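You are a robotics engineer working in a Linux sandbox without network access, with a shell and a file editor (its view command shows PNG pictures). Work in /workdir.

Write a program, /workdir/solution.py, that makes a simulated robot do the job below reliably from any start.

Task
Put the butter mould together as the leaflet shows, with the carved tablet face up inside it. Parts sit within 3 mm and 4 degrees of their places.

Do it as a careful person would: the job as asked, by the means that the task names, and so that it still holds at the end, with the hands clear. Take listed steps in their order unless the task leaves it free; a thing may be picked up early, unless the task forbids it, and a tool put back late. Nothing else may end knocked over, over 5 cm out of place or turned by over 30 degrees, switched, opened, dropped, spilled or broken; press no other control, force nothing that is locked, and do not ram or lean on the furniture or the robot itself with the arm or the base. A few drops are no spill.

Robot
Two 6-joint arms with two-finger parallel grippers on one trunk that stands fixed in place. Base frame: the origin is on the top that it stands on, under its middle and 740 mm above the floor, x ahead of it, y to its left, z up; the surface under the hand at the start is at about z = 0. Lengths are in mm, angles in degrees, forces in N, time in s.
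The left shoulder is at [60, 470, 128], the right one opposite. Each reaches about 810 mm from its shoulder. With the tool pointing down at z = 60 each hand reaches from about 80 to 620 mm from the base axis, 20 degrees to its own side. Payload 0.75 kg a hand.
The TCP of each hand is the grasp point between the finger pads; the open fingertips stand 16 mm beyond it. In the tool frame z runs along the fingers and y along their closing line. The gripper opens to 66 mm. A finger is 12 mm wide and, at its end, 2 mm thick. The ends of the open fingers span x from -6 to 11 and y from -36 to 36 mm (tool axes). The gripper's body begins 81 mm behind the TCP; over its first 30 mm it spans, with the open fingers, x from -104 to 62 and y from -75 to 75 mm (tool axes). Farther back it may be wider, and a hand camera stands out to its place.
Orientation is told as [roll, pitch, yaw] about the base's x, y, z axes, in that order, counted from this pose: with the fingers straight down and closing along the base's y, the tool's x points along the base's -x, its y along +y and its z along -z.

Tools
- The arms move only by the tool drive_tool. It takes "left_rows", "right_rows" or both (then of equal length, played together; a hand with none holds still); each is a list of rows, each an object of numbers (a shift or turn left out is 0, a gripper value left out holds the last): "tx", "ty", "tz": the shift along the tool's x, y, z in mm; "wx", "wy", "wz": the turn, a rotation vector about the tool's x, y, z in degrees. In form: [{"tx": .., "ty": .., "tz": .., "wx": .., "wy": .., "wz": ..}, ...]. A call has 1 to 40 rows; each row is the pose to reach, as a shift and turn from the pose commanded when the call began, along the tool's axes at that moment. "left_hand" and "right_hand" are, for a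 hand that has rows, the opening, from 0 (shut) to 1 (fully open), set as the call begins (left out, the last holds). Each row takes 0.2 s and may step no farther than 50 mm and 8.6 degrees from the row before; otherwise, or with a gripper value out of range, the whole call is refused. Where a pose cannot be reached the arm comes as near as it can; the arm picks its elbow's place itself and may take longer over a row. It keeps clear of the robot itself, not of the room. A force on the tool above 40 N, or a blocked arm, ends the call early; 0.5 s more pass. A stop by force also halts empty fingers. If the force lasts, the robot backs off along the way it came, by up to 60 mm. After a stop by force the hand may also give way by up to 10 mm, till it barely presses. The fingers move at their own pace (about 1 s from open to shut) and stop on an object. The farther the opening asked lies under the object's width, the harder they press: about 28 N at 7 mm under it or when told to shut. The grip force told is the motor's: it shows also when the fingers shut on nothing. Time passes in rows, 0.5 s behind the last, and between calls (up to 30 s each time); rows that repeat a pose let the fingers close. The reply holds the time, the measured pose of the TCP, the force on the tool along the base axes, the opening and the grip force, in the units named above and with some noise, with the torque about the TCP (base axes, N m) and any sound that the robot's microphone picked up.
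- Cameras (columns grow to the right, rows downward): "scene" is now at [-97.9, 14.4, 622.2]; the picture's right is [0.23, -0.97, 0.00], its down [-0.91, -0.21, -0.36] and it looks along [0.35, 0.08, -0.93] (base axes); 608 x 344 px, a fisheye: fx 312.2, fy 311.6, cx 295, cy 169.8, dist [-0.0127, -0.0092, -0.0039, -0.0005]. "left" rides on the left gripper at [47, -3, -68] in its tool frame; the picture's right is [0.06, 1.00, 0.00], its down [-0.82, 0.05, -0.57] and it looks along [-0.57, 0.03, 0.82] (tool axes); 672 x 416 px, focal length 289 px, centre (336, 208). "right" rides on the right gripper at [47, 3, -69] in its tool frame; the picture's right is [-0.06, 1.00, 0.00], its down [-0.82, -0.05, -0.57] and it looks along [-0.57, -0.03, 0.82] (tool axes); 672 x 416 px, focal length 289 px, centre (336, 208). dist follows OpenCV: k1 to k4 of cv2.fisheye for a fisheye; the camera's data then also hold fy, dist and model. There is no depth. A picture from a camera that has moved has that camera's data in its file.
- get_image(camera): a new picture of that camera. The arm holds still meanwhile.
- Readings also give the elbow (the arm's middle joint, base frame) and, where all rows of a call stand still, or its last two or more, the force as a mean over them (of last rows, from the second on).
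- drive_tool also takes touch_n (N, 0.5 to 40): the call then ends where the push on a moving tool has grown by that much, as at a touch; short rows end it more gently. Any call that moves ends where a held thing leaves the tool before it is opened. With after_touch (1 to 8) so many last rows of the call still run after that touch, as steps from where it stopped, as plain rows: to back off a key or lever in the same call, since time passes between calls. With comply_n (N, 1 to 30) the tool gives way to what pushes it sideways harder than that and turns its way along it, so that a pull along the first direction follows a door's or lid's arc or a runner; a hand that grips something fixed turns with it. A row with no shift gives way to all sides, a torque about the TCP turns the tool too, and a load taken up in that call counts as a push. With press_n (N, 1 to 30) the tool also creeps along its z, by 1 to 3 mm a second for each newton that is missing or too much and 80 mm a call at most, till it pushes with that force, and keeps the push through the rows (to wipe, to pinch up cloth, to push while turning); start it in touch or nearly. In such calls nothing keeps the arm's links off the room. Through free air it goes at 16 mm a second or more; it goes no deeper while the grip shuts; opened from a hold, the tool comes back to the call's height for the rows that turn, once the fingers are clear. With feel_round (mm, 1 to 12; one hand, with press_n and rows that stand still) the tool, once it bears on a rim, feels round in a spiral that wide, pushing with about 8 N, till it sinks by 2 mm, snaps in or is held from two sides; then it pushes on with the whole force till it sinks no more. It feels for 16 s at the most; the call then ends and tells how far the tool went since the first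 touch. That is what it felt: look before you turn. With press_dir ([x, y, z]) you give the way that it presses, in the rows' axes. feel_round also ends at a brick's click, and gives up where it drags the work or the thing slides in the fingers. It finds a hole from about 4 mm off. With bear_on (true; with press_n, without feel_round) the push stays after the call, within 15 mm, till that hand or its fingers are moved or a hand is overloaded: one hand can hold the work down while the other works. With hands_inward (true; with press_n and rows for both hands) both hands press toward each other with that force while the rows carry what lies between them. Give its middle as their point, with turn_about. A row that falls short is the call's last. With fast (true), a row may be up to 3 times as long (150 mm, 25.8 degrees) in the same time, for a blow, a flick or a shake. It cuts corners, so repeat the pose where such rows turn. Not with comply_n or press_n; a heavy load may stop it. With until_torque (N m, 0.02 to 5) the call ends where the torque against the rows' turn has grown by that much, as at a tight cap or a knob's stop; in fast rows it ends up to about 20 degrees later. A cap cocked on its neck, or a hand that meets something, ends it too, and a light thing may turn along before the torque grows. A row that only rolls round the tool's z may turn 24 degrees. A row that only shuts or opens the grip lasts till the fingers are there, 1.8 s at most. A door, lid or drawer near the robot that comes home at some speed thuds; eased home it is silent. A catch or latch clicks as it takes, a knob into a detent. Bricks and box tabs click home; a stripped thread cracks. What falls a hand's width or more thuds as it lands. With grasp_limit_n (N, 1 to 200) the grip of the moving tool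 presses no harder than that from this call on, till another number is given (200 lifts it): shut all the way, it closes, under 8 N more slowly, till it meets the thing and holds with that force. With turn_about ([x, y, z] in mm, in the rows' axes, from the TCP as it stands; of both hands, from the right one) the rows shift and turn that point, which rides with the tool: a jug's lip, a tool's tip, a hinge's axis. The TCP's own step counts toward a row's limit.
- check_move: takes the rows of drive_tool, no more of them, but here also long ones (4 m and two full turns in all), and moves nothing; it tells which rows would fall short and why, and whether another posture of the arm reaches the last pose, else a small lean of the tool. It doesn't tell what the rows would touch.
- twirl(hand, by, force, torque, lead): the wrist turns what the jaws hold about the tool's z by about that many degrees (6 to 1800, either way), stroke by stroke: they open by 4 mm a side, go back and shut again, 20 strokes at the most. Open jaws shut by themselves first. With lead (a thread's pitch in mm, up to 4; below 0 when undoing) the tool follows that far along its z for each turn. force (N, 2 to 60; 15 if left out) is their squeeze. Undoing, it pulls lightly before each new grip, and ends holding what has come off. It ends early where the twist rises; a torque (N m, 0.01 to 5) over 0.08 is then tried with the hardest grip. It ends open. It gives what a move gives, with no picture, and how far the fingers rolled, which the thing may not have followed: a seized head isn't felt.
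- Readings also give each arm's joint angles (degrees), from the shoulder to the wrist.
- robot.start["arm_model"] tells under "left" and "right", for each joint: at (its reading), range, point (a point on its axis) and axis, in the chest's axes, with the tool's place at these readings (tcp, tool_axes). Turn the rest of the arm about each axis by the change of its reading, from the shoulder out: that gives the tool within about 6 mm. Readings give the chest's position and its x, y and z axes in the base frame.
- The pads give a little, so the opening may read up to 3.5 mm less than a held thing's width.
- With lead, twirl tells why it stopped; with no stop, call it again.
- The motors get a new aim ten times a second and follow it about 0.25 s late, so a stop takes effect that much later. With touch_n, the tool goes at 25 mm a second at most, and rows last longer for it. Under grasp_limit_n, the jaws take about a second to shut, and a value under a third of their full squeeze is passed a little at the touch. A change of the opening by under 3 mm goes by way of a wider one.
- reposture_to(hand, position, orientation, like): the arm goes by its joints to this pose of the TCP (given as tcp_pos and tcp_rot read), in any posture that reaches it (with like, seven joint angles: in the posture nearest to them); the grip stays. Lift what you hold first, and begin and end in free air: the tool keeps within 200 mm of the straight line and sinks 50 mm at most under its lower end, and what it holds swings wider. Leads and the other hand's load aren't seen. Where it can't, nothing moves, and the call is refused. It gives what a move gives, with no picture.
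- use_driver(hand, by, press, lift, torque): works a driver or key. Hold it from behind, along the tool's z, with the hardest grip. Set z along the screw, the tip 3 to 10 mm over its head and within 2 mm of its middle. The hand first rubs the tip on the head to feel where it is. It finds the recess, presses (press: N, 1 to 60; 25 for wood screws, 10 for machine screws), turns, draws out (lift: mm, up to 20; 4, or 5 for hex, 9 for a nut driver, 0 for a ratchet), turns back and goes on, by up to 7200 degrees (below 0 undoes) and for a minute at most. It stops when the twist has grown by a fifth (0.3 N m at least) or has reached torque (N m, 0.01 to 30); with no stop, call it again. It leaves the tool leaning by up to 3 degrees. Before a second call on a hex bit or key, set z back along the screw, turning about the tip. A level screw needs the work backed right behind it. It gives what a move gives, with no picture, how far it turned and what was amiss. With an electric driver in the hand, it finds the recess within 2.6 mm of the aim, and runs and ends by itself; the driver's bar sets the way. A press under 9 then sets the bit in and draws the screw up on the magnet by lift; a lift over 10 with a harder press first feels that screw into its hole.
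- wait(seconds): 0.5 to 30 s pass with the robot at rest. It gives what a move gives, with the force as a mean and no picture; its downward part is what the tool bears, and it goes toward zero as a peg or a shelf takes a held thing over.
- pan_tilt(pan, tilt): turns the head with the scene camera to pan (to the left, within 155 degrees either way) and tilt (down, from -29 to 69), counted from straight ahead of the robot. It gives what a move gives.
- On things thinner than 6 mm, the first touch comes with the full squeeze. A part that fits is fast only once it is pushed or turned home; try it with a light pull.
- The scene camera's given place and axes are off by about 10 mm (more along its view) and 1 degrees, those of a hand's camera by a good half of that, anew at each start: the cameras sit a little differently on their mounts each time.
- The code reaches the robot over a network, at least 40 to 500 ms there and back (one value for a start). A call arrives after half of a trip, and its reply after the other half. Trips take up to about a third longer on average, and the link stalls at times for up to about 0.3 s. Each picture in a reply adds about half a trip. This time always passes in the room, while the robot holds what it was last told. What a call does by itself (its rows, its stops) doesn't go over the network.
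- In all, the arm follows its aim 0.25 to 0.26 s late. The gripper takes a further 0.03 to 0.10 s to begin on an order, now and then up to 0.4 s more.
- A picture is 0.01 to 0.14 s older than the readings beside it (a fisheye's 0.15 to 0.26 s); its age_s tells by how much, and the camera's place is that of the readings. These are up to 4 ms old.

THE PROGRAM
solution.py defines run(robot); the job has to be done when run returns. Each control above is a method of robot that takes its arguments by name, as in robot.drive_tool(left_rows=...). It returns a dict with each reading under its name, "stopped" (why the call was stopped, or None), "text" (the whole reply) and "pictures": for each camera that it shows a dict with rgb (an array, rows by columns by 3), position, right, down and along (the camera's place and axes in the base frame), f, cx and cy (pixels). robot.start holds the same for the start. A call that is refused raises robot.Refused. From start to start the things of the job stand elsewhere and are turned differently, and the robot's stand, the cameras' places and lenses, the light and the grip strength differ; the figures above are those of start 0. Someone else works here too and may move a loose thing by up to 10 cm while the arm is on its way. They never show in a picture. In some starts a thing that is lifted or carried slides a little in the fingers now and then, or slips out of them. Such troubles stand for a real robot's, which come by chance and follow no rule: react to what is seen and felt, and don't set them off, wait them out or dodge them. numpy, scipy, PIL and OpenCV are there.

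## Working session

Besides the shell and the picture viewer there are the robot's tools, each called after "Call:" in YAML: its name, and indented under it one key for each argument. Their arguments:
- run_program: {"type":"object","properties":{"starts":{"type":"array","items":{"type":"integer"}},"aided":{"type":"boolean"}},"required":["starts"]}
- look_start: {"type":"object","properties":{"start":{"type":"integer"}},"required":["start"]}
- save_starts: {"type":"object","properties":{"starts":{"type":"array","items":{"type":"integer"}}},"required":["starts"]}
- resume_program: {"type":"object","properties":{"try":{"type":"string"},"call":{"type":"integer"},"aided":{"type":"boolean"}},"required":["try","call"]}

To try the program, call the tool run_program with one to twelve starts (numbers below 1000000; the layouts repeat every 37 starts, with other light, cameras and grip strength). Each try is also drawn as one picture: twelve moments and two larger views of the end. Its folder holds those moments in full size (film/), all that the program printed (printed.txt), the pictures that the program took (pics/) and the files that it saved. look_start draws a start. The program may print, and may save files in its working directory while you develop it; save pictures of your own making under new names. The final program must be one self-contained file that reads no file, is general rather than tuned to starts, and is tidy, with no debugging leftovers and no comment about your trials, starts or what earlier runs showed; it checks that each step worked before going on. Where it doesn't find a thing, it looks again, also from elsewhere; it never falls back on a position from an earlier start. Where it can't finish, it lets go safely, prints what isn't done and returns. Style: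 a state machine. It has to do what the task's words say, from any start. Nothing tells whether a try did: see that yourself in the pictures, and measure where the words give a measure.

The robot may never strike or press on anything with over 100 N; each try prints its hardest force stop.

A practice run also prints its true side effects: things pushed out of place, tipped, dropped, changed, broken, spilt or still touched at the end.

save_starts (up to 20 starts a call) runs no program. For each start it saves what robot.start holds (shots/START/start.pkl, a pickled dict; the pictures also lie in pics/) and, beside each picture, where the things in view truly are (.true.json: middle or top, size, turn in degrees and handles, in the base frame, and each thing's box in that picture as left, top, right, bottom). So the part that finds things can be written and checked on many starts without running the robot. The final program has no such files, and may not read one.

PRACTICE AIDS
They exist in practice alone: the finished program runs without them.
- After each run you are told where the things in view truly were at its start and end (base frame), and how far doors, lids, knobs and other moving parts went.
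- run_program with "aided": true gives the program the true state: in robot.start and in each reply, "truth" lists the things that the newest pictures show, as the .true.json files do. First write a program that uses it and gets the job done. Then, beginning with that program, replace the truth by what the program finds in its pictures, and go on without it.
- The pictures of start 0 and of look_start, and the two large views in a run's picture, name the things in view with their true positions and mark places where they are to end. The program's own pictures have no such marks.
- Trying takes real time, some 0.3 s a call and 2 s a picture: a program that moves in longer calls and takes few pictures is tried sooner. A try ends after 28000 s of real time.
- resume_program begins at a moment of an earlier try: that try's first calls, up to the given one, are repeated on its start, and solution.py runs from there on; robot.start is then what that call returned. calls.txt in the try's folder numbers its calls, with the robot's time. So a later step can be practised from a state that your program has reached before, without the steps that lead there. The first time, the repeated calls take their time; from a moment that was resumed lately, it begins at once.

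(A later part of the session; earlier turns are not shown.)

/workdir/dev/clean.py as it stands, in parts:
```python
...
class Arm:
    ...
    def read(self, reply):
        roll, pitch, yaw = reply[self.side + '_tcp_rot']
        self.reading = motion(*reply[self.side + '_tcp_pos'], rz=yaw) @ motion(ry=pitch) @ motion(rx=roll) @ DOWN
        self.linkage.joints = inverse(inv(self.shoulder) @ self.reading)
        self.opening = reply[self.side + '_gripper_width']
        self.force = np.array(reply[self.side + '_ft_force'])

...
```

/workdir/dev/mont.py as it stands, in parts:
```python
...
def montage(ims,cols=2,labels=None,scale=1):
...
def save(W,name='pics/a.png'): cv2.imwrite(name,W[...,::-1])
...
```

```bash
cd /workdir; cat dev/src/3_survey.py dev/src/5_plan.py
```

```text
# ---------------------------------------------------------------- finding things with the head camera

GRID = 3.
GRID_X, GRID_Y = np.arange(-140, 780, GRID), np.arange(-750, 750, GRID)
LEAFLET_SLOPE = 20


def planar(x, y, yaw):
    return motion(x, y, rz=yaw)


class Survey:
    """A head picture laid onto level planes, where the footprints of things are searched."""

    def __init__(self, camera, picture):
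        self.camera, self.planes, self.maps = camera, {}, {}
        table = ramp(picture.warmth, -.06, -.12) * ramp(picture.light, 25, 45)
        _, labels, stats, _ = cv2.connectedComponentsWithStats((table > .5).astype(np.uint8))
        large = np.isin(labels, 1 + np.flatnonzero(stats[1:, cv2.CC_STAT_AREA] > 1500))
        level = np.median(picture.rgb[large][:, 1])
        tone = picture.rgb[..., 1] / level
        blue = (picture.rgb[..., 1] - picture.rgb[..., 2]) / (picture.rgb[..., 1] + picture.rgb[..., 2] + 10)
        wood = np.maximum(ramp(picture.warmth, -.03, .07) * ramp(blue, .04, .11), ramp(picture.warmth, .08, .14))
        self.cues = {'wood': wood, 'table': table, 'dark': wood * (1 - .6 * ramp(tone, .5, .8)),
                     'light': wood * (.4 + .6 * ramp(tone, .3, .55)),
                     'paper': ramp(tone, .7, 1.) * ramp(abs(picture.warmth - .02), .12, .07) * ramp(blue, .16, .11)}
        self.free = cv2.fillConvexPoly(np.zeros_like(wood), cv2.convexHull(cv2.findNonZero(large.astype(np.uint8))), 1.)

    def plane(self, image, height):
        if height not in self.planes:
            x, y = np.meshgrid(GRID_X, GRID_Y, indexing='ij')
            self.planes[height] = (self.camera.project(np.stack([x, y, np.full_like(x, height)], -1)) - .5).astype(np.float32)
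        return cv2.remap(image.astype(np.float32), self.planes[height], None, cv2.INTER_LINEAR)

    def layer(self, cue, height):
        if (cue, height) not in self.maps:
            self.maps[cue, height] = self.plane(self.cues[cue] * self.free, height)
        return self.maps[cue, height]

    def strike_out(self, pose, boxes):
        """Leave what these boxes cover out of later searches."""
        for box in boxes:
            corners = self.camera.project(apply(pose, list(itertools.product(*np.transpose(box)))))
            cv2.fillConvexPoly(self.free, cv2.convexHull(np.rint(corners - .5).astype(np.int32)), 0.)
        self.maps.clear()

    @staticmethod
    def best_place(terms, where, yaws):
        """The place and turn with the highest score; a term is a map, points on it and a weight."""
        def scores(places):
            cos, sin = np.cos(np.radians(places[:, 2:])), np.sin(np.radians(places[:, 2:]))
            total = 0
            for image, points, weight in terms:
                x = (places[:, :1] + cos * points[:, 0] - sin * points[:, 1] - GRID_X[0]) / GRID
                y = (places[:, 1:2] + sin * points[:, 0] + cos * points[:, 1] - GRID_Y[0]) / GRID
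                total = total + weight * sample(image, np.stack([y, x], -1) + .5).mean(1)
            return total

        cells = np.argwhere(where[::2, ::2]) * 2 * GRID + [GRID_X[0], GRID_Y[0]]
        if not len(cells):
            return 0., np.zeros(3)
        cells = cells[::1 + len(cells) // 8000]
        places = [np.c_[cells, np.full(len(cells), yaw)] for yaw in yaws]
        order = np.argsort(-np.concatenate([scores(batch) for batch in places]))
        places = np.concatenate(places)[order[:40]]
        for step in (3, 1.5, .75):
            places = (places[:, None] + step * np.array(list(itertools.product((-1, 0, 1), repeat=3)))).reshape(-1, 3)
            score = scores(places)
            order = np.argsort(-score)
            places = places[order[:20]]
        return score[order[0]], places[0]

    def find(self, boxes, dark):
        """The score and pose of the likeliest wooden thing made of these boxes."""
        terms = []
        for low, high in boxes:
            x, y = (np.linspace(a + 2, b - 2, int(np.clip((b - a) / 10, 2, 9))) for a, b in zip(low[:2], high[:2]))
            image = np.minimum(self.layer('wood', low[2]), self.layer('dark' if dark else 'light', high[2]))
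            terms.append((image, np.array(list(itertools.product(x, y))), 1 / len(boxes)))
        low, high = boxes[:, 0].min(0) - [5, 5, 0], boxes[:, 1].max(0) + [5, 5, 0]
        ring = [(x, y) for x in np.linspace(low[0], high[0], 10) for y in (low[1], high[1])]
        ring += [(x, y) for y in np.linspace(low[1], high[1], 7)[1:-1] for x in (low[0], high[0])]
        terms.append((np.minimum(self.layer('wood', low[2]), self.layer('wood', high[2])), np.array(ring), -1))
        score, place = self.best_place(terms, terms[0][0] > .3, range(0, 180, 10))
        return score, planar(*place)

    def find_leaflet(self):
        """The score and pose of the leaflet's near bottom edge; its x points away from the robot."""
        paper, table = self.plane(self.cues['paper'], 0), self.plane(self.cues['table'], 0)
        along = np.linspace(-200, 200, 21)
        terms = [(paper, np.array([(x, y) for x in (5, 12, 40) for y in along]), 1),
                 (paper, np.array([(x, y) for x in (-6, -25) for y in along]), -.5),
                 (table, np.array([(x, y) for x in (-6, -25) for y in along]), .2),
                 (table, np.array([(x, s * y) for x in (5, 20) for y in (222, 240) for s in BOTH]), .4)]
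        near_table = cv2.dilate(table, np.ones((7, 7))) > .5
        score, place = self.best_place(terms, (paper > .4) & near_table & (GRID_X > 100)[:, None], range(-45, 46, 3))
        return score / 1.6, planar(*place)


LEAFLET_FACE = motion(ry=LEAFLET_SLOPE)
FIXTURES = [block(100, 100, 0, 700)] + [box for s in BOTH for box in (
    block(190, 190, 0, 25, x=60, y=s * 470), block(120, 120, 0, 170, x=60, y=s * 470))]


class Scene:
    """All things on the table, as far as they have been found."""

    def __init__(self, robot, belief):
        self.robot, self.belief = robot, belief
        robot.pan_tilt(pan=0, tilt=63)
        picture = robot.get_image(camera='scene')['pictures']['scene']
        self.camera = Camera(belief, None, camera_pose(picture), (8, 8, 12, .9, .9, .9), picture)
        self.leaflet = Frame(belief, None, np.eye(4), ON_TABLE)
        self.things = [Body(belief, kind, None, np.eye(4), ON_TABLE)
                       for kind in ('base', 'side holder', 'end holder', 'rammer', 'tablet', 'clamp', 'clamp')]
        self.lost = set(self.things) | {self.leaflet}
        for holder in self.things[1:3]:
            kind, seats = RACKS[holder.kind]
            self.things += [Body(belief, kind, holder, seat, (1, 1, .2, 1, .1, .5)) for seat in seats]
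        self.base = self.things[0]

    def all(self, kind):
        return [thing for thing in self.things if thing.kind == kind]

    def known(self):
        return [thing for thing in self.things if not any(thing.rides_on(lost) for lost in self.lost)]

    def obstacles(self, without=None, beside=()):
        """The boxes of all but one thing, and but the frames named beside it with all they carry."""
        sets = [placed_boxes(thing.pose(), thing.shape.hulls) for thing in self.known()
                if thing is not without and not any(thing.rides_on(other) for other in beside)]
        if self.leaflet not in self.lost:
            sets.append(placed_boxes(self.leaflet.pose() @ LEAFLET_FACE, [[[0, -215, 0], [170, 215, 283]]]))
        return join_boxes(sets + [placed_boxes(np.eye(4), FIXTURES)])

    def outline(self, thing):
        """The boxes that a thing and what stands in it show from afar."""
        boxes = [block(105, 14, LEG_HEIGHT, 46) if thing.kind == 'clamp' else thing.shape.blocks[0]]
        for other in self.things:
            if other.parent is thing and other.kind in ('side', 'end'):
                boxes.append(np.sort(apply(other.value, other.shape.bounds), 0).round())
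        return np.array(boxes)

    def survey(self):
        """Check all things in a head picture, and search it for those that are lost."""
        picture = Picture(self.robot.get_image(camera='scene')['pictures']['scene']['rgb'])
        search = Survey(self.camera, picture)
        if self.leaflet in self.lost or self.leaflet_moved(search):
            score, pose = search.find_leaflet()
            if score > .55:
                self.put(self.leaflet, pose, 5)
        if self.leaflet not in self.lost:
            search.strike_out(self.leaflet.pose() @ LEAFLET_FACE, [[[0, -215, 0], [10, 215, 283]]])
        self.confirm(picture)
        for thing in self.known():
            search.strike_out(thing.pose(), thing.shape.hulls)
        for thing in [thing for thing in self.things if thing in self.lost]:
            boxes = self.outline(thing)
            score, pose = search.find(boxes, thing.shape.dark)
            if score > (.25 if thing.kind == 'clamp' else .5):
                search.strike_out(pose, boxes)
                self.put(thing, pose, 2)
        self.confirm(picture)

    def leaflet_moved(self, search):
        return norm(search.find_leaflet()[1][:2, 3] - self.leaflet.pose()[:2, 3]) > 20

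    def lose(self, thing):
        thing.attach(None, thing.pose(), ON_TABLE)
        self.lost.add(thing)

    def put(self, thing, pose, sigma):
        thing.attach(None, pose, ON_TABLE)
        self.camera.tie(thing, sigma)
        self.lost.discard(thing)

    def confirm(self, picture):
        """Count as lost what stands on the table but doesn't show where it is believed to be."""
        if self.known():
            sights = match(self.camera, picture, self.known(), spacing=2, least=.45)
            self.lost |= {thing for thing in sights if thing.parent is None and pooled(sights, thing).share < .55}


# ---------------------------------------------------------------- choosing grasps and places

# How a part is held: its width and the opening round it, the height of its top, how deep the
# fingertips go, the turns and shifts that are allowed, and a point that the camera should see.
Grip = namedtuple('Grip', 'width opening top depth turns shifts landmark')
GRIPS = {
    'base': Grip(51, 62, BASE_TOP, 6, (0, 180), (0,), (0, 27)),
    'tablet': Grip(50, 66, 18, 9.5, (0, 180), (0, 12), (48, 18)),
    'side': Grip(14, 40, 64, 24, (0, 180), (0, 12, 22), (60, 64)),
    'end': Grip(10, 36, 56, 22, (0, 180), (0,), (30, 0)),
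    'clamp': Grip(14, 36, 46, 12.5, (0, 180), (0, 10, 18), (52, 0)),
    'rammer': Grip(27, 52, 64, 27, (90, 270, 0, 180), (0,), (34, 25)),
}
PITCHES = (0, 8, -8, 16, -16, 25, -25)

# Where the parts sit in the base, and the heights above that at which they can catch on a rim.
RIM = SLOT_FLOOR + SIDE_HEIGHT
SEATS = {
    'tablet': [motion(z=BASE_TOP - FOOT_HEIGHT)],
    'side': [motion(y=-SLOT_Y, z=SLOT_FLOOR), motion(y=SLOT_Y, z=SLOT_FLOOR) @ HALF_TURN],
    'end': [motion(x=s * GROOVE_X, z=BASE_TOP, rz=90) for s in BOTH],
    'clamp': [motion(x=s * NOTCH_X, z=RIM - NOTCH_DEPTH - LEG_HEIGHT, rz=90) for s in BOTH],
    'rammer': [motion(z=RIM - PLUG_HEIGHT)],
}
# How a part enters its seat: it leans on one corner of its underside, which goes down well inside
# the opening and then slides out to the walls. Given are the height over the seat at which the part
# first meets anything, the height of the opening's rim, that corner, how far inside it goes down,
# and the lean about the part's length and width.
Entry = namedtuple('Entry', 'top rim corner inset lean')
ENTRIES = {
    'tablet': Entry(FOOT_HEIGHT, FOOT_HEIGHT, (35, 15, 0), (2.5, 2.5), (5, 2.5)),
    'side': Entry(19, BASE_TOP - SLOT_FLOOR, (92, 7, 0), (2.5, 2.5), (6, 1)),
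    'end': Entry(RIM - BASE_TOP, RIM - BASE_TOP, (30.5, 5, 0), (1.5, 2), (7, 3)),
    'clamp': Entry(NOTCH_DEPTH + LEG_HEIGHT, NOTCH_DEPTH, (40, 7, LEG_HEIGHT), (0, 2), (6, 1)),
    'rammer': Entry(PLUG_HEIGHT, PLUG_HEIGHT, (48, 25, 0), (1.5, 1.5), (3, 2)),
}
ORDER = ('tablet', 'side', 'side', 'end', 'end', 'clamp', 'clamp', 'rammer')
ABOVE = 18.

Plan = namedtuple('Plan', 'cost arm part grasp parent seat')


def grasps(kind, camera_x=47.):
    """Tool poses in the part's frame, each with a cost for being awkward or hiding the part."""
    grip, found = GRIPS[kind], []
    for turn, shift, pitch in itertools.product(grip.turns, grip.shifts, PITCHES[:3] if kind in ('base', 'tablet') else PITCHES):
        pad = motion(-shift, 0, grip.top - grip.depth / 2, ry=pitch) @ DOWN @ motion(*[0, 0, grip.depth / 2] - TIP)
        reach, height = grip.landmark
        if kind == 'rammer' and turn % 180 == 0:
            reach = 56
        hidden = apply(inv(pad), [-reach, 0, height])[0] - (camera_x - 9)
        found.append((motion(rz=turn) @ pad, (pitch / 18) ** 2 + (shift / 22) ** 2 + min(2, max(0, hidden / 7)) ** 2))
    return found


def strain(stretch):
    """The cost of working with the arm stretched this far."""
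    return (np.maximum(stretch - 520, 0) / 35) ** 2 + np.maximum(stretch - LONGEST_REACH + 4, 0) * 3


def either_way(kind, seat):
    return [seat] if kind == 'side' else [seat, seat @ HALF_TURN]


def approach_height(kind, parent):
    return ABOVE + (0 if parent is None else ENTRIES[kind].top)


def best_plan(scene, arms, parts, parent, seats):
    """The easiest way for one arm to bring one of the parts to one of the seats, or None."""
    options = []
    origin = np.eye(4) if parent is None else parent.pose()
    for arm, part in itertools.product(arms, parts):
        holds = [(inv(part.value), 0)] if part is arm.held else grasps(part.kind, arm.camera.value[0, 3])
        for (grasp, cost), seat in itertools.product(holds, seats):
            pick, place = part.pose() @ grasp, origin @ seat @ grasp
            ends = np.array([raised(pick, GRIPS[part.kind].depth + 12), raised(place, approach_height(part.kind, parent))])
            stretch = arm.stretch(ends)
            if stretch.max() < LONGEST_REACH:
                options.append(Plan(cost + strain(stretch) @ [.5, 1], arm, part, grasp, parent, seat))
    best = None
    for plan in sorted(options, key=lambda option: option.cost):
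        if best is not None and plan.cost > best.cost:
            break
        cost, spins = plan.cost, []
        obstacles, boxes = scene.obstacles(without=plan.part), hand_boxes(GRIPS[plan.part.kind].opening)
        near = scene.obstacles(without=plan.part, beside=(parent, plan.part.parent))
        for pose in (plan.part.pose() @ plan.grasp, origin @ plan.seat @ plan.grasp):
            poses = [pose, raised(pose, 25)]
            gap = min(gaps(poses, boxes, near).min(), gaps(poses, HAND_BOXES, obstacles).min())
            spins.append(plan.arm.joints_for(pose)[5])
            cost += (max(0, 25 - gap) / 10) ** 2 + (max(0, abs(spins[-1]) - 145) / 8) ** 2
            if gap < 2 or not plan.arm.reaches(pose):
                cost = np.inf
        cost += abs(spins[1] - spins[0]) / 250
        if cost < (np.inf if best is None else best.cost):
            best = plan._replace(cost=cost)
    return best


def free_places(scene, part, xs, ys, yaws):
    """Poses for a part on the table, and how far each keeps from other things."""
    poses = np.array([planar(*place) for place in itertools.product(xs, ys, yaws)])
    obstacles = scene.obstacles(without=part)
    return poses, np.concatenate([gaps(batch, part.shape.hulls, obstacles) for batch in np.array_split(poses, 8)])


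def base_sites(scene, arms):
    """Poses for the base from best to worst: in reach for all parts, with room round it."""
    base = scene.base
    here = base.pose()
    sites, room = free_places(scene, base, range(130, 381, 12), range(-156, 157, 12), range(-90, 90, 15))
    sites = np.r_[[here], sites[room > 15]]
    room = np.r_[gaps([here], base.shape.hulls, scene.obstacles(without=base)), room[room > 15]]
    headroom = gaps(sites, [block(290, 230, 130, 260)], scene.obstacles(without=base))
    turn = np.degrees(np.arccos(np.clip(abs(sites[:, :2, 0] @ here[:2, 0]), 0, 1)))
    cost = 3 + norm(sites[:, :2, 3] - here[:2, 3], axis=1) / 100 + turn / 60
    cost[0] = 0
    cost += (np.maximum(40 - room, 0) / 12) ** 2 + (np.maximum(25 - headroom, 0) / 20) ** 2
    for kind, seats in SEATS.items():
        for part, seat in zip(scene.all(kind), seats):
            least = np.full(len(sites), 25.)
            for arm, (grasp, own) in itertools.product(arms, grasps(kind)):
                own += .5 * strain(arm.stretch(raised(part.pose() @ grasp, GRIPS[kind].depth + 12)))
                if own < 25:
                    for turned in either_way(kind, seat):
                        place = raised(turned @ grasp, approach_height(kind, base))
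                        least = np.minimum(least, own + strain(arm.stretch(sites @ place)))
            cost += least
    return sites[np.argsort(cost)]


def shared_places(scene, arms, part):
    """Free poses on the table where both arms reach a part, the easiest first."""
    poses, room = free_places(scene, part, range(-60, 361, 20), range(-120, 121, 20), range(0, 360, 45))
    above = raised(poses @ DOWN, GRIPS[part.kind].top + ABOVE)
    cost = sum(strain(arm.stretch(above)) for arm in arms) + (np.maximum(70 - room, 0) / 15) ** 2
    return poses[[i for i in np.argsort(cost) if room[i] > 20]]
```

```bash
cd /workdir; cat dev/src/6_job.py; cat dev/hook.py; cat dev/env.py; cat dev/lg.sh; cat dev/x1.py; cat dev/ov.py
```

```text
# ---------------------------------------------------------------- the job

class State(Enum):
    PREPARE = auto()
    SURVEY = auto()
    CHOOSE = auto()
    INSPECT = auto()
    GRASP = auto()
    CARRY = auto()
    INSERT = auto()
    RELEASE = auto()
    CHECK = auto()
    RETREAT = auto()
    FINISH = auto()
    GIVE_UP = auto()
    DONE = auto()


HOVER = 5.
PATIENCE = 8


class Job:
    """The state machine. Each state is a method that returns the next state."""

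    def __init__(self, robot):
        self.robot, self.belief = robot, Belief()
        self.scene = Scene(robot, self.belief)
        self.arms = [Arm(robot, self.belief, self.scene, side) for side in ('left', 'right')]
        self.placed = {}
        self.sited = False
        self.plan = None
        self.troubles, self.reason = 0, ''

    def run(self, state=State.PREPARE):
        while state is not State.DONE:
            try:
                state = getattr(self, state.name.lower())()
            except (Trouble, self.robot.Refused) as trouble:
                state = self.recover(state, trouble)

    def recover(self, state, trouble):
        """Note what a trouble tells about the things, and choose how to go on."""
        self.troubles += 1
        self.reason = str(trouble)
        if isinstance(trouble, Slipped):
            arm = self.plan.arm
            self.scene.lose(arm.held)
            arm.held = None
        if state is State.GIVE_UP:
            return State.DONE
        return State.RETREAT if self.troubles < PATIENCE else State.GIVE_UP

    def retreat(self):
        """Take the working hand up and out of whatever it is in."""
        if self.plan is not None:
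            arm = self.plan.arm
            if arm.held is None and arm.opening < 30:
                arm.set_fingers(36)
            arm.rise(45)
        return State.SURVEY

    def give_up(self):
        print('Not done:', ', '.join(ORDER[len(self.placed):]), '-', self.reason)
        return State.DONE

    # ---- finding things

    def prepare(self):
        """Take both hands out of the head camera's way, and learn how their cameras sit."""
        self.scene.survey()
        for arm in self.arms:
            arm.travel(arm.rest_pose(), margin=60)
            for opening in (16, FULL_OPENING):
                arm.set_fingers(opening)
                if not arm.calibrate():
                    raise Trouble('the fingers were not seen')
        return State.SURVEY

    def survey(self):
        for swing in (25, 100, -10):
            for arm in self.arms:
                arm.park(swing)
            self.scene.survey()
            if not self.scene.lost:
                return State.CHOOSE
        raise Trouble('not found: ' + ', '.join(getattr(thing, 'kind', 'leaflet') for thing in self.scene.lost))

    def choose(self):
        """Plan the next step of the leaflet."""
        if len(self.placed) == len(ORDER):
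            return State.FINISH
        for arm in self.arms:
            if arm.held is not None:
                self.plan = self.plan_held(arm)
                return State.CARRY
        self.plan = None if self.sited else self.plan_base()
        if self.plan is None:
            self.sited = True
            self.plan = self.plan_part(ORDER[len(self.placed)])
        return State.INSPECT

    def plan_base(self):
        """How to bring the base to where the arms can work on it; None if it stands well."""
        base = self.scene.base
        for site in base_sites(self.scene, self.arms)[:150]:
            if distance(site, base.pose()) < 1:
                break
            plan = best_plan(self.scene, self.arms, [base], None, either_way('base', site))
            if plan is not None:
                return plan
        return None

    def free_seats(self, kind):
        taken = [seat for part, seat in self.placed.items() if part.kind == kind]
        return [turned for seat in SEATS[kind] for turned in either_way(kind, seat)
                if all(norm(seat[:3, 3] - other[:3, 3]) > 20 for other in taken)]

    def plan_part(self, kind):
        """How to fit a part of this kind, or else how to set it down in the other arm's reach."""
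        parts = [part for part in self.scene.all(kind) if part not in self.placed]
        plan = best_plan(self.scene, self.arms, parts, self.scene.base, self.free_seats(kind))
        if plan is not None:
            return plan
        for part in parts:
            for place in shared_places(self.scene, self.arms, part)[:60]:
                plan = best_plan(self.scene, self.arms, [part], None, [place])
                if plan is not None:
                    return plan
        raise Trouble('no arm can bring the %s to the base' % kind)

    def plan_held(self, arm):
        """Where to bring the part that an arm already holds: to its seat, or else onto the table."""
        part, plan = arm.held, None
        if part.kind == ORDER[len(self.placed)]:
            plan = best_plan(self.scene, [arm], [part], self.scene.base, self.free_seats(part.kind))
        for place in shared_places(self.scene, self.arms, part)[:100] if plan is None else ():
            plan = plan or best_plan(self.scene, [arm], [part], None, [place])
        if plan is None:
            raise Trouble('there is no place for the %s' % part.kind)
        return plan

    def inspect(self):
        """Look at the part from well above, and choose the grasp anew with what that shows."""
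        _, arm, part, grasp, parent, seat = self.plan
        for other in self.arms:
            if other is not arm:
                other.park()
        for shift, height in ((45, 125), (20, 85), (70, 95)):
            view = arm.within_reach(raised(part.pose() @ grasp @ motion(x=shift), height))
            arm.travel(view, margin=35, opening=FULL_OPENING)
            arm.look(part)
            if part.kind != 'side' or part.grooves > .8:
                break
        seats = either_way(part.kind, seat) if parent is None else self.free_seats(part.kind)
        self.plan = best_plan(self.scene, [arm], [part], parent, seats)
        return State.CHOOSE if self.plan is None else State.GRASP

    # ---- moving a part

    def grasp(self):
        _, arm, part, grasp, _, _ = self.plan
        grip = GRIPS[part.kind]
        arm.travel(raised(part.pose() @ grasp, grip.depth + 30), opening=grip.opening)
        for _ in range(3):
            arm.settle(raised(part.pose() @ grasp, grip.depth + 10))
            arm.look(part)
            miss = six(inv(raised(part.pose() @ grasp, grip.depth + 10)) @ arm.pose())
            if norm(miss[:2]) < 3 and norm(miss[3:]) < 1.5:
                break
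        arm.settle(part.pose() @ grasp)
        if (arm.pose() - part.pose() @ grasp)[2, 3] > 3:
            raise Trouble('the fingers did not get round the %s' % part.kind)
        held = inv(arm.pose()) @ part.pose()
        arm.set_fingers(0)
        if not grip.width - 5 < arm.opening < grip.width + 3:
            raise Trouble('the fingers did not close on the %s' % part.kind)
        self.take(arm, part, held, grasp)
        arm.rise(8 if part.kind == 'base' else 25)
        return State.CARRY

    @staticmethod
    def take(arm, part, held, grasp):
        """Hang the part on the tool; the shutting fingers have centred it and turned it square."""
        error = six(held @ grasp)
        free = part.kind == 'rammer'
        value = motion(*error * [1, 0, 1, free, 1, free]) @ inv(grasp)
        arm.held, arm.held_width = part, arm.opening
        part.attach(arm.tool, value, (1.5, .4, 1.5, 2.5 if free else .6, 2, 2.5 if free else .5), grasp @ motion(z=6))

    def target(self):
        """Where the held part has to go, in the light of how the sides really stand."""
        _, _, part, _, parent, seat = self.plan
        if parent is None:
            return seat
        sides = [side for side in self.placed if side.kind == 'side']
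        if part.kind == 'side':
            return parent.pose() @ seat @ motion(y=-.5)
        if not sides:
            return parent.pose() @ seat
        marks = sorted((apply(side.value, [seat[0, 3] * np.sign(side.value[0, 0]), 0, SIDE_HEIGHT]) for side in sides),
                       key=lambda mark: mark[1])
        middle = (marks[0] + marks[1]) / 2
        return parent.pose() @ motion(*middle[:2], rz=heading(marks[1] - marks[0]) - 90) @ motion(x=-seat[0, 3]) @ seat

    def tool_for(self, height):
        return raised(self.target(), height) @ inv(self.plan.part.value)

    def miss(self):
        """How the held part stands from its target, in the target's axes."""
        return six(inv(self.target()) @ self.plan.part.pose())

    def carry(self):
        _, arm, part, grasp, parent, _ = self.plan
        if parent is None:
            arm.travel(self.tool_for(8 if part.kind == 'base' else ABOVE), margin=14 if part.kind == 'base' else CLEARANCE)
        else:
            back = motion(x=-30 * (part.kind == 'rammer'))
            arm.travel(arm.within_reach(self.tool_for(ENTRIES[part.kind].top + 32) @ back))
        part.loosen((2, .1, 2, .2, 2, .2), grasp @ motion(z=6))
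        arm.look(*([part] if parent is None else [part, parent]))
        return State.INSERT

    def leaning(self, height, inset, lean):
        """The tool's pose with the part's leading corner this high over its place; inset and lean are shares."""
        entry, (sx, sy) = ENTRIES[self.plan.part.kind], self.corner
        corner = np.multiply(entry.corner, [sx, sy, 1])
        shift = np.r_[-np.multiply(entry.inset, inset) * [sx, sy], height]
        turn = motion(*corner + shift, rx=-sy * entry.lean[0] * lean, ry=sx * entry.lean[1] * lean) @ motion(*-corner)
        return self.target() @ turn @ inv(self.plan.part.value)

    def insert(self):
        """Lower the part; where it catches on a rim, lift it, look and aim again."""
        _, arm, part, grasp, parent, _ = self.plan
        if parent is not None:
            for attempt in range(8):
                if self.enter():
                    break
                arm.rise(ENTRIES[part.kind].top + 12 - self.miss()[2])
            else:
                raise Trouble('the %s does not go in' % part.kind)
        arm.slide(self.tool_for(-3.5), 4)
        if self.miss()[2] > 1.5:
            arm.slide(self.tool_for(-6), 2)
        return State.RELEASE

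    def enter(self):
        _, arm, part, grasp, parent, _ = self.plan
        entry = ENTRIES[part.kind]
        outward = (arm.pose() - arm.shoulder)[:2, 3] @ self.target()[:2, :2]
        self.corner = np.where(outward < 0, -1, 1)
        if part.kind == 'side':
            self.corner[1] = 1
        if norm(self.miss()[:2]) > 10:
            arm.slide(self.leaning(entry.top + 20, 1, 1), 10)
        self.aim(entry.top + HOVER)
        rim = entry.rim
        corners = [arm.chart(arm.pose())] + [arm.chart(self.leaning(*step)) for step in ((rim - 3.5, 1, 1), (rim - 5, -1.6, 1), (rim - 9, -.4, .2))]
        arm.follow(arm.line(corners[:2], 3))
        arm.follow(arm.line(corners[1:3], 1))
        arm.follow(arm.line(corners[2:4], 1, 1))
        part.loosen((1, .1, 1, .3, 2.5, .3), grasp @ motion(z=6))
        parent.loosen((1.5, 1.5, 0, 0, 0, .7))
        arm.look(part, parent)
        return self.miss()[2] < rim - 2.5

    def aim(self, height):
        """Hold the part this high over its target, corrected by pictures."""
        _, arm, part, grasp, parent, _ = self.plan
        for _ in range(3):
            arm.settle(self.leaning(height, 1, 1), 2.)
            part.loosen((.2, .05, .2, .1, .3, .1), grasp @ motion(z=6))
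            arm.look(part, parent)
            miss = six(inv(self.leaning(height, 1, 1) @ part.value) @ part.pose())
            if norm(miss[:2]) < 1.2 and norm(miss[3:]) < 1:
                break
            arm.rise(8)

    def release(self):
        _, arm, part, _, parent, seat = self.plan
        arm.slide(arm.pose(), 2)
        pose = part.pose()
        arm.held = None
        arm.set_fingers(GRIPS[part.kind].opening)
        if parent is None:
            part.attach(None, planar(*pose[:2, 3], heading(pose[:, 0])), (2, 2, .2, .1, .1, 1.5))
        else:
            height = max(0, (inv(self.target()) @ pose)[2, 3])
            part.attach(parent, raised(seat, height / 2), (.7, .7, .5 + height, 1, .3 + height, .6))
            for other in self.placed:
                other.loosen((.3, .3, .1, .5, .1, .2))
            parent.loosen((1, 1, 0, 0, 0, .5))
        arm.rise(GRIPS[part.kind].depth + 25)
        return State.CHECK

    def check(self):
        _, arm, part, grasp, parent, seat = self.plan
        arm.travel(arm.within_reach(raised(part.pose() @ grasp @ motion(x=45), 80)), opening=FULL_OPENING)
        arm.look(part)
        if parent is None:
            self.sited = True
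            return State.SURVEY
        error = six(inv(seat) @ part.value)
        if norm(error[:3]) > 2.2 or norm(error[3:]) > 3:
            raise Trouble('the %s is not seated: %s' % (part.kind, error))
        self.placed[part] = seat
        return State.SURVEY

    def finish(self):
        for arm in self.arms:
            arm.park()
        print('The butter mould is together.')
        return State.DONE


def run(robot):
    Job(robot).run()


# ======== DEV HOOKS (not part of the final program)
exec(open('/workdir/dev/dbg.py').read())
import os,traceback
cv2.setNumThreads(1)
DEV=dict(n=0,job=None,clock=0,truth=None,log=open('dev.txt','w'),rec=[],t0=time.time())
os.makedirs('ov',exist_ok=True);os.makedirs('st',exist_ok=True)
def dlog(*a): print(f"[{DEV['clock']:5.0f}]",*a,file=DEV['log'],flush=True)
class Spy:
    def __init__(s,robot): s._r=robot;s.start=robot.start;s.Refused=robot.Refused;s.calls=0
    def __getattr__(s,name):
        def call(**kw):
            s.calls+=1;r=getattr(s._r,name)(**kw)
            DEV['clock']=r.get('clock',DEV['clock']);DEV['call']=s.calls
            if r.get('truth'):DEV['truth']=r['truth']
            if r.get('stopped'):dlog('STOPPED',r['stopped'])
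            for w in('sound','heard','thud','click'):
                if w in r.get('text',''):dlog('TEXT',[l for l in r['text'].split('\n') if w in l]);break
            if name=='get_image':DEV['rgb']=r['pictures'][kw['camera']]['rgb']
            return r
        return call
def _logged(f,head):
  def g(camera,picture,bodies,needed=(),**kw):
    if head and camera.fisheye is None: return f(camera,picture,bodies,needed,**kw)
    t=time.process_time();n=DEV['n']=DEV['n']+1;rgb=DEV['rgb']
    B=camera.belief;before={b:inv(camera.pose())@b.pose() for b in bodies}
    if DEV.get('keep',True):
        pdump((camera,bodies,needed,kw,np.packbits(picture.mask)),f'ov/{n:03d}.pkl');cv2.imwrite(f'ov/{n:03d}.png',rgb[...,::-1])
    DEV['jog']=[];s=f(camera,picture,bodies,needed,**kw)
    txt=' '.join(f"{'*'*(b in needed)}{b.kind[:4] if ' ' not in b.kind else b.kind[0]+'h'}:{v.count}/{v.share:.2f}" for b,v in s.items() if v.count)
    mv=[six(inv(before[b])@inv(camera.pose())@b.pose()).round(1) for b in needed]
    dlog(f'  {"HEAD" if head else "pic"} {n} call {DEV["call"]} ({time.process_time()-t:.1f}s)',txt,*mv)
    cv2.imwrite(f'ov/{n:03d}.jpg',draw(camera,picture,bodies,rgb,text=f"{n} {DEV.get('state')} "+txt)[...,::-1],[1,92])
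    return s
  return g
observe=_logged(observe,False);match=_logged(match,True)
_play=Arm.play
def play(self,commands,opening=None):
    q0=self.linkage.joints
    try:_play(self,commands,opening)
    finally:
        DEV['rec'].append(dict(side=self.side,state=DEV.get('state'),q0=q0,cmd=np.array(commands),aim=self.aim,q=self.linkage.joints,trend=self.trend.copy(),bias=self.bias.copy(),force=self.force,held=self.held and self.held.kind,width=self.opening,clock=DEV['clock']))
        j=DEV['job']
        if DEV.get('state')=='insert' and self.held: dlog(f'    n{len(commands)} miss',j.miss().round(1),'F',self.force.round(),'dq',(self.aim-self.linkage.joints).round(2),'w',self.opening)
Arm.play=play
def _wrap(name):
    f=getattr(Job,name)
    def g(self,*a):
        DEV['state']=name;p=self.plan
        if name!='recover':pdump(self,f'st/{DEV["call"]}_{name}.pkl')
        dlog(name.upper(),f'call {DEV["call"]}',*([p.arm.side,p.part.kind,'w',p.arm.opening] if p and name not in('choose','survey','finish') else []),*([repr(a[1]),getattr(a[1].args[0],'kind','')] if name=='recover' else []))
        if name=='recover':print(f"{DEV['clock']:.0f}s",a[0].name,p and p.part.kind,str(a[1])[:70] if not isinstance(a[1],Missing) else 'missing '+a[1].args[0].kind)
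        r=f(self,*a);p=self.plan
        if name in('choose','inspect') and p: dlog(f'  plan {p.arm.side} {p.part.kind} cost {p.cost:.1f} grasp',six(p.grasp@DOWN).round(),'at',p.part.pose()[:3,3].round(),'seat',six(p.seat).round())
        if name=='check' and p and p.parent is not None: dlog('  seated',six(inv(p.seat)@p.part.value).round(1))
        if name=='carry' and p: dlog('  in hand',six(p.part.value@p.grasp).round(1),'errors',p.arm.linkage.errors.value.round(1))
        if name=='prepare': dlog('  mounts',*[a.camera.value[:3,3].round(1) for a in self.arms])
        return r
    setattr(Job,name,g)
for _n in [s.name.lower() for s in State if hasattr(Job,s.name.lower())]+['recover']:_wrap(_n)
_enter=Job.enter
def enter(self):
    ok=_enter(self);p=self.plan;dlog('  ENTER',p.part.kind,ok,self.miss().round(1),'hand',six(p.part.value@p.grasp).round(1),self.corner);return ok
Job.enter=enter
def run(robot):
    try:
        if 'RESUME' in globals():
            spy=Spy(robot);f=RESUME.split('/')[-1][:-4].split('_',1);spy.calls=DEV['call']=int(f[0])
            job=DEV['job']=pload('/workdir/runs/'+RESUME,spy)
            if 'experiment' in globals(): experiment(job)
            else: job.run(State[f[1].upper()])
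        else: job=DEV['job']=Job(Spy(robot));job.run()
    except Exception: dlog(traceback.format_exc());print(traceback.format_exc()[-600:])
    pickle.dump(DEV['rec'],open('rec.pkl','wb'));print(f"cpu {time.process_time():.0f} real {time.time()-DEV['t0']:.0f}")
import glob as _g
for _f in sorted(_g.glob('/workdir/dev/src/[1-9]_*.py')): exec(open(_f).read())
exec(open('/workdir/dev/dbg.py').read())
def gam(rgb,g=.6): return (255*(rgb/255.)**g).astype(np.uint8)
def loadpic(run,n):
    d=glob.glob(f'/workdir/runs/{run}')[0]
    cam,bodies,needed,kw,m=pload(f'{d}/ov/{n:03d}.pkl');rgb=cv2.imread(f'{d}/ov/{n:03d}.png')[...,::-1].copy()
    mask=np.unpackbits(m)[:rgb.shape[0]*rgb.shape[1]].reshape(rgb.shape[:2])>0
    return cam,bodies,needed,kw,Picture(rgb,mask),rgb
#!/bin/bash
# lg.sh RUN START FROM TO [p: with pictures] [n: with moves]
awk -v a=${3:-0} -v b=${4:-99999} '{t=substr($0,2,5)+0; if($0!~/^\[/ || (t>=a&&t<=b)) print}' /workdir/runs/$1_start$2/dev.txt | { [[ $5 == *n* ]] && cat || grep -v "^\[ *[0-9]*\]     n"; } | { [[ $5 == *p* ]] && cat || grep -v "  pic \|  HEAD "; } | sed 's/  */ /g' | cut -c1-${W:-230}
RESUME='013_start6/st/148_insert.pkl'
def tprint(job):
    for t in DEV['truth']:
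        if t['name'] in('butter mould base','grooved side','carved tablet','end board'):dlog(t['name'],t['centre'],t['yaw'],t['tilt'],t['foot_top_z'])
def experiment(job):
    _,arm,part,grasp,parent,_=job.plan
    job.robot.get_image(camera='scene');tprint(job)
    arm.travel(raised(arm.pose()@motion(x=30),20))
    for b in job.placed:b.loosen((1,1,2,4,1,1))
    arm.look(part,parent);tprint(job)
    for b in job.placed:dlog(b.kind,six(b.value).round(1))
import sys,cv2,glob
from mont import *
d=glob.glob(f'/workdir/runs/{sys.argv[1]}*start{sys.argv[2]}')[0];a=sys.argv[3:];ext='jpg';scale=1
if a[0]=='raw':ext='png';a=a[1:]
ims=[cv2.imread(f'{d}/ov/{int(i):03d}.{ext}')[...,::-1] for i in a]
save(montage(ims,2 if len(ims)>2 else 1,scale=1 if len(ims)>2 else 2),'/workdir/pics/a.png')
```

```bash
cd /workdir; cat dev/dbg.py dev/mont.py; ls runs/013_start3 runs/013_start3/pics | head -40; ls shots/3 shots/3/pics
```

```text
import sys,pickle,json,time,glob
sys.path.insert(0,'/workdir/dev')
from mont import montage,save
np.set_printoptions(linewidth=200,suppress=True,precision=2)
def draw(camera,picture,bodies,rgb,scale=1,spacing=3.5,text=None):
    im=cv2.resize(rgb,None,fx=scale,fy=scale,interpolation=cv2.INTER_CUBIC) if scale!=1 else rgb.copy()
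    if bodies:
        s=body_samples(camera,picture,bodies,bodies,spacing)
        for (u,v),k,o in zip(s.pixel,s.kind,s.owner): cv2.circle(im,(int(round((u*scale-.5)*16)),int(round((v*scale-.5)*16))),7,(255,0,255) if k else [(0,255,255),(0,80,255),(0,255,0)][o%3],-1,cv2.LINE_AA,4)
    e=cv2.resize(picture.mask.astype(np.uint8),None,fx=scale,fy=scale,interpolation=cv2.INTER_NEAREST);im[(e-cv2.erode(e,np.ones((3,3))))>0]=(255,255,0)
    if text: cv2.putText(im,text,(4,im.shape[0]-22),0,0.45,(255,255,255),1)
    return im
NAMES={'butter mould base':'base','carved tablet':'tablet','grooved side':'side','end board':'end','wooden clamp':'clamp','butter rammer':'rammer','side holder':'side holder','end holder':'end holder','leaflet':'leaflet'}
def truth_pose(t): return motion(t['centre'][0],t['centre'][1],t['foot_top_z'][0],rz=t['yaw']+(90 if t['name'] in('wooden clamp','leaflet') else 0))
def truth_err(kind,pose,tr):
    c=[truth_pose(t) for t in tr if NAMES[t['name']]==kind]
    if not c: return np.full(4,np.nan)
    if kind=='leaflet':c=[T@motion(x=-96) for T in c]
    T=min(c,key=lambda T:norm(T[:3,3]-pose[:3,3]));return np.r_[pose[:3,3]-T[:3,3],(heading(pose[:,0])-heading(T[:,0])+90)%180-90]
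import io
def pdump(obj,path):
    G=globals()
    class P(pickle.Pickler):
        def persistent_id(s,o):
            if isinstance(o,type) and G.get(o.__name__) is o and o.__module__==G['Belief'].__module__: return 'c:'+o.__name__
            if isinstance(o,G['Shape']): return 's:'+[k for k,v in G['SHAPES'].items() if v is o][0]
            if type(o).__name__=='Spy': return 'robot'
            if type(o).__name__=='Picture': return 'none'
    with open(path,'wb') as f:P(f).dump(obj)
def pload(path,robot=None):
    G=globals()
    class U(pickle.Unpickler):
        def persistent_load(s,i): return robot if i=='robot' else None if i=='none' else G[i[2:]] if i[0]=='c' else G['SHAPES'][i[2:]]
    return U(open(path,'rb')).load()
import sys,pickle,numpy as np,cv2
def montage(ims,cols=2,labels=None,scale=1):
    ims=[cv2.resize(i,None,fx=scale,fy=scale,interpolation=cv2.INTER_CUBIC if scale>1 else cv2.INTER_AREA) if scale!=1 else i.copy() for i in ims]
    h=max(i.shape[0] for i in ims);w=max(i.shape[1] for i in ims)
    W=np.zeros((h*((len(ims)+cols-1)//cols),w*cols,3),np.uint8)
    for k,i in enumerate(ims):
        i=np.ascontiguousarray(i)
        if labels: cv2.putText(i,str(labels[k]),(4,i.shape[0]-6),0,0.5,(255,255,0),1)
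        W[(k//cols)*h:(k//cols)*h+i.shape[0],(k%cols)*w:(k%cols)*w+i.shape[1]]=i
    return W
def save(W,name='pics/a.png'): cv2.imwrite(name,W[...,::-1])
if __name__=='__main__':
    L=pickle.load(open(sys.argv[1]+'/log.pkl','rb'));idx=[int(a) for a in sys.argv[3:]]
    save(montage([L[i]['pic']['rgb'] for i in idx],2,[f"{i} {L[i]['tag']}" for i in idx]),sys.argv[2])
runs/013_start3:
calls.txt
dev.txt
film
film.png
ov
pics
printed.txt
rec.pkl
solution.py
st

runs/013_start3/pics:
000_left.json
000_left.png
000_right.json
000_right.png
000_scene.json
000_scene.png
002_scene.json
002_scene.png
005_scene.json
005_scene.png
010_left.json
010_left.png
014_left.json
014_left.png
019_right.json
019_right.png
022_right.json
022_right.png
023_scene.json
023_scene.png
026_right.json
026_right.png
030_right.json
030_right.png
032_right.json
032_right.png
038_scene.json
shots/3:
pics
start.pkl

shots/3/pics:
000_left.json
000_left.png
000_left.true.json
000_right.json
000_right.png
000_right.true.json
000_scene.json
000_scene.png
000_scene.true.json
```

```bash
cd /workdir; cat > dev/t.py <<'E'
exec(open('/workdir/dev/env.py').read())
ims=[];lab=[]
for s in (0,2,3,4,5,6):
    fs=sorted(glob.glob(f'runs/013_start{s}/pics/*_right.png'))[1:3]+sorted(glob.glob(f'runs/013_start{s}/pics/*_left.png'))[1:2]
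    for f in fs:
        ims.append(cv2.imread(f)[150:,:,::-1]);lab.append(f[9:])
save(montage(ims,3,lab,scale=.8))
E
python3 dev/t.py
```

```text
(no output)
```

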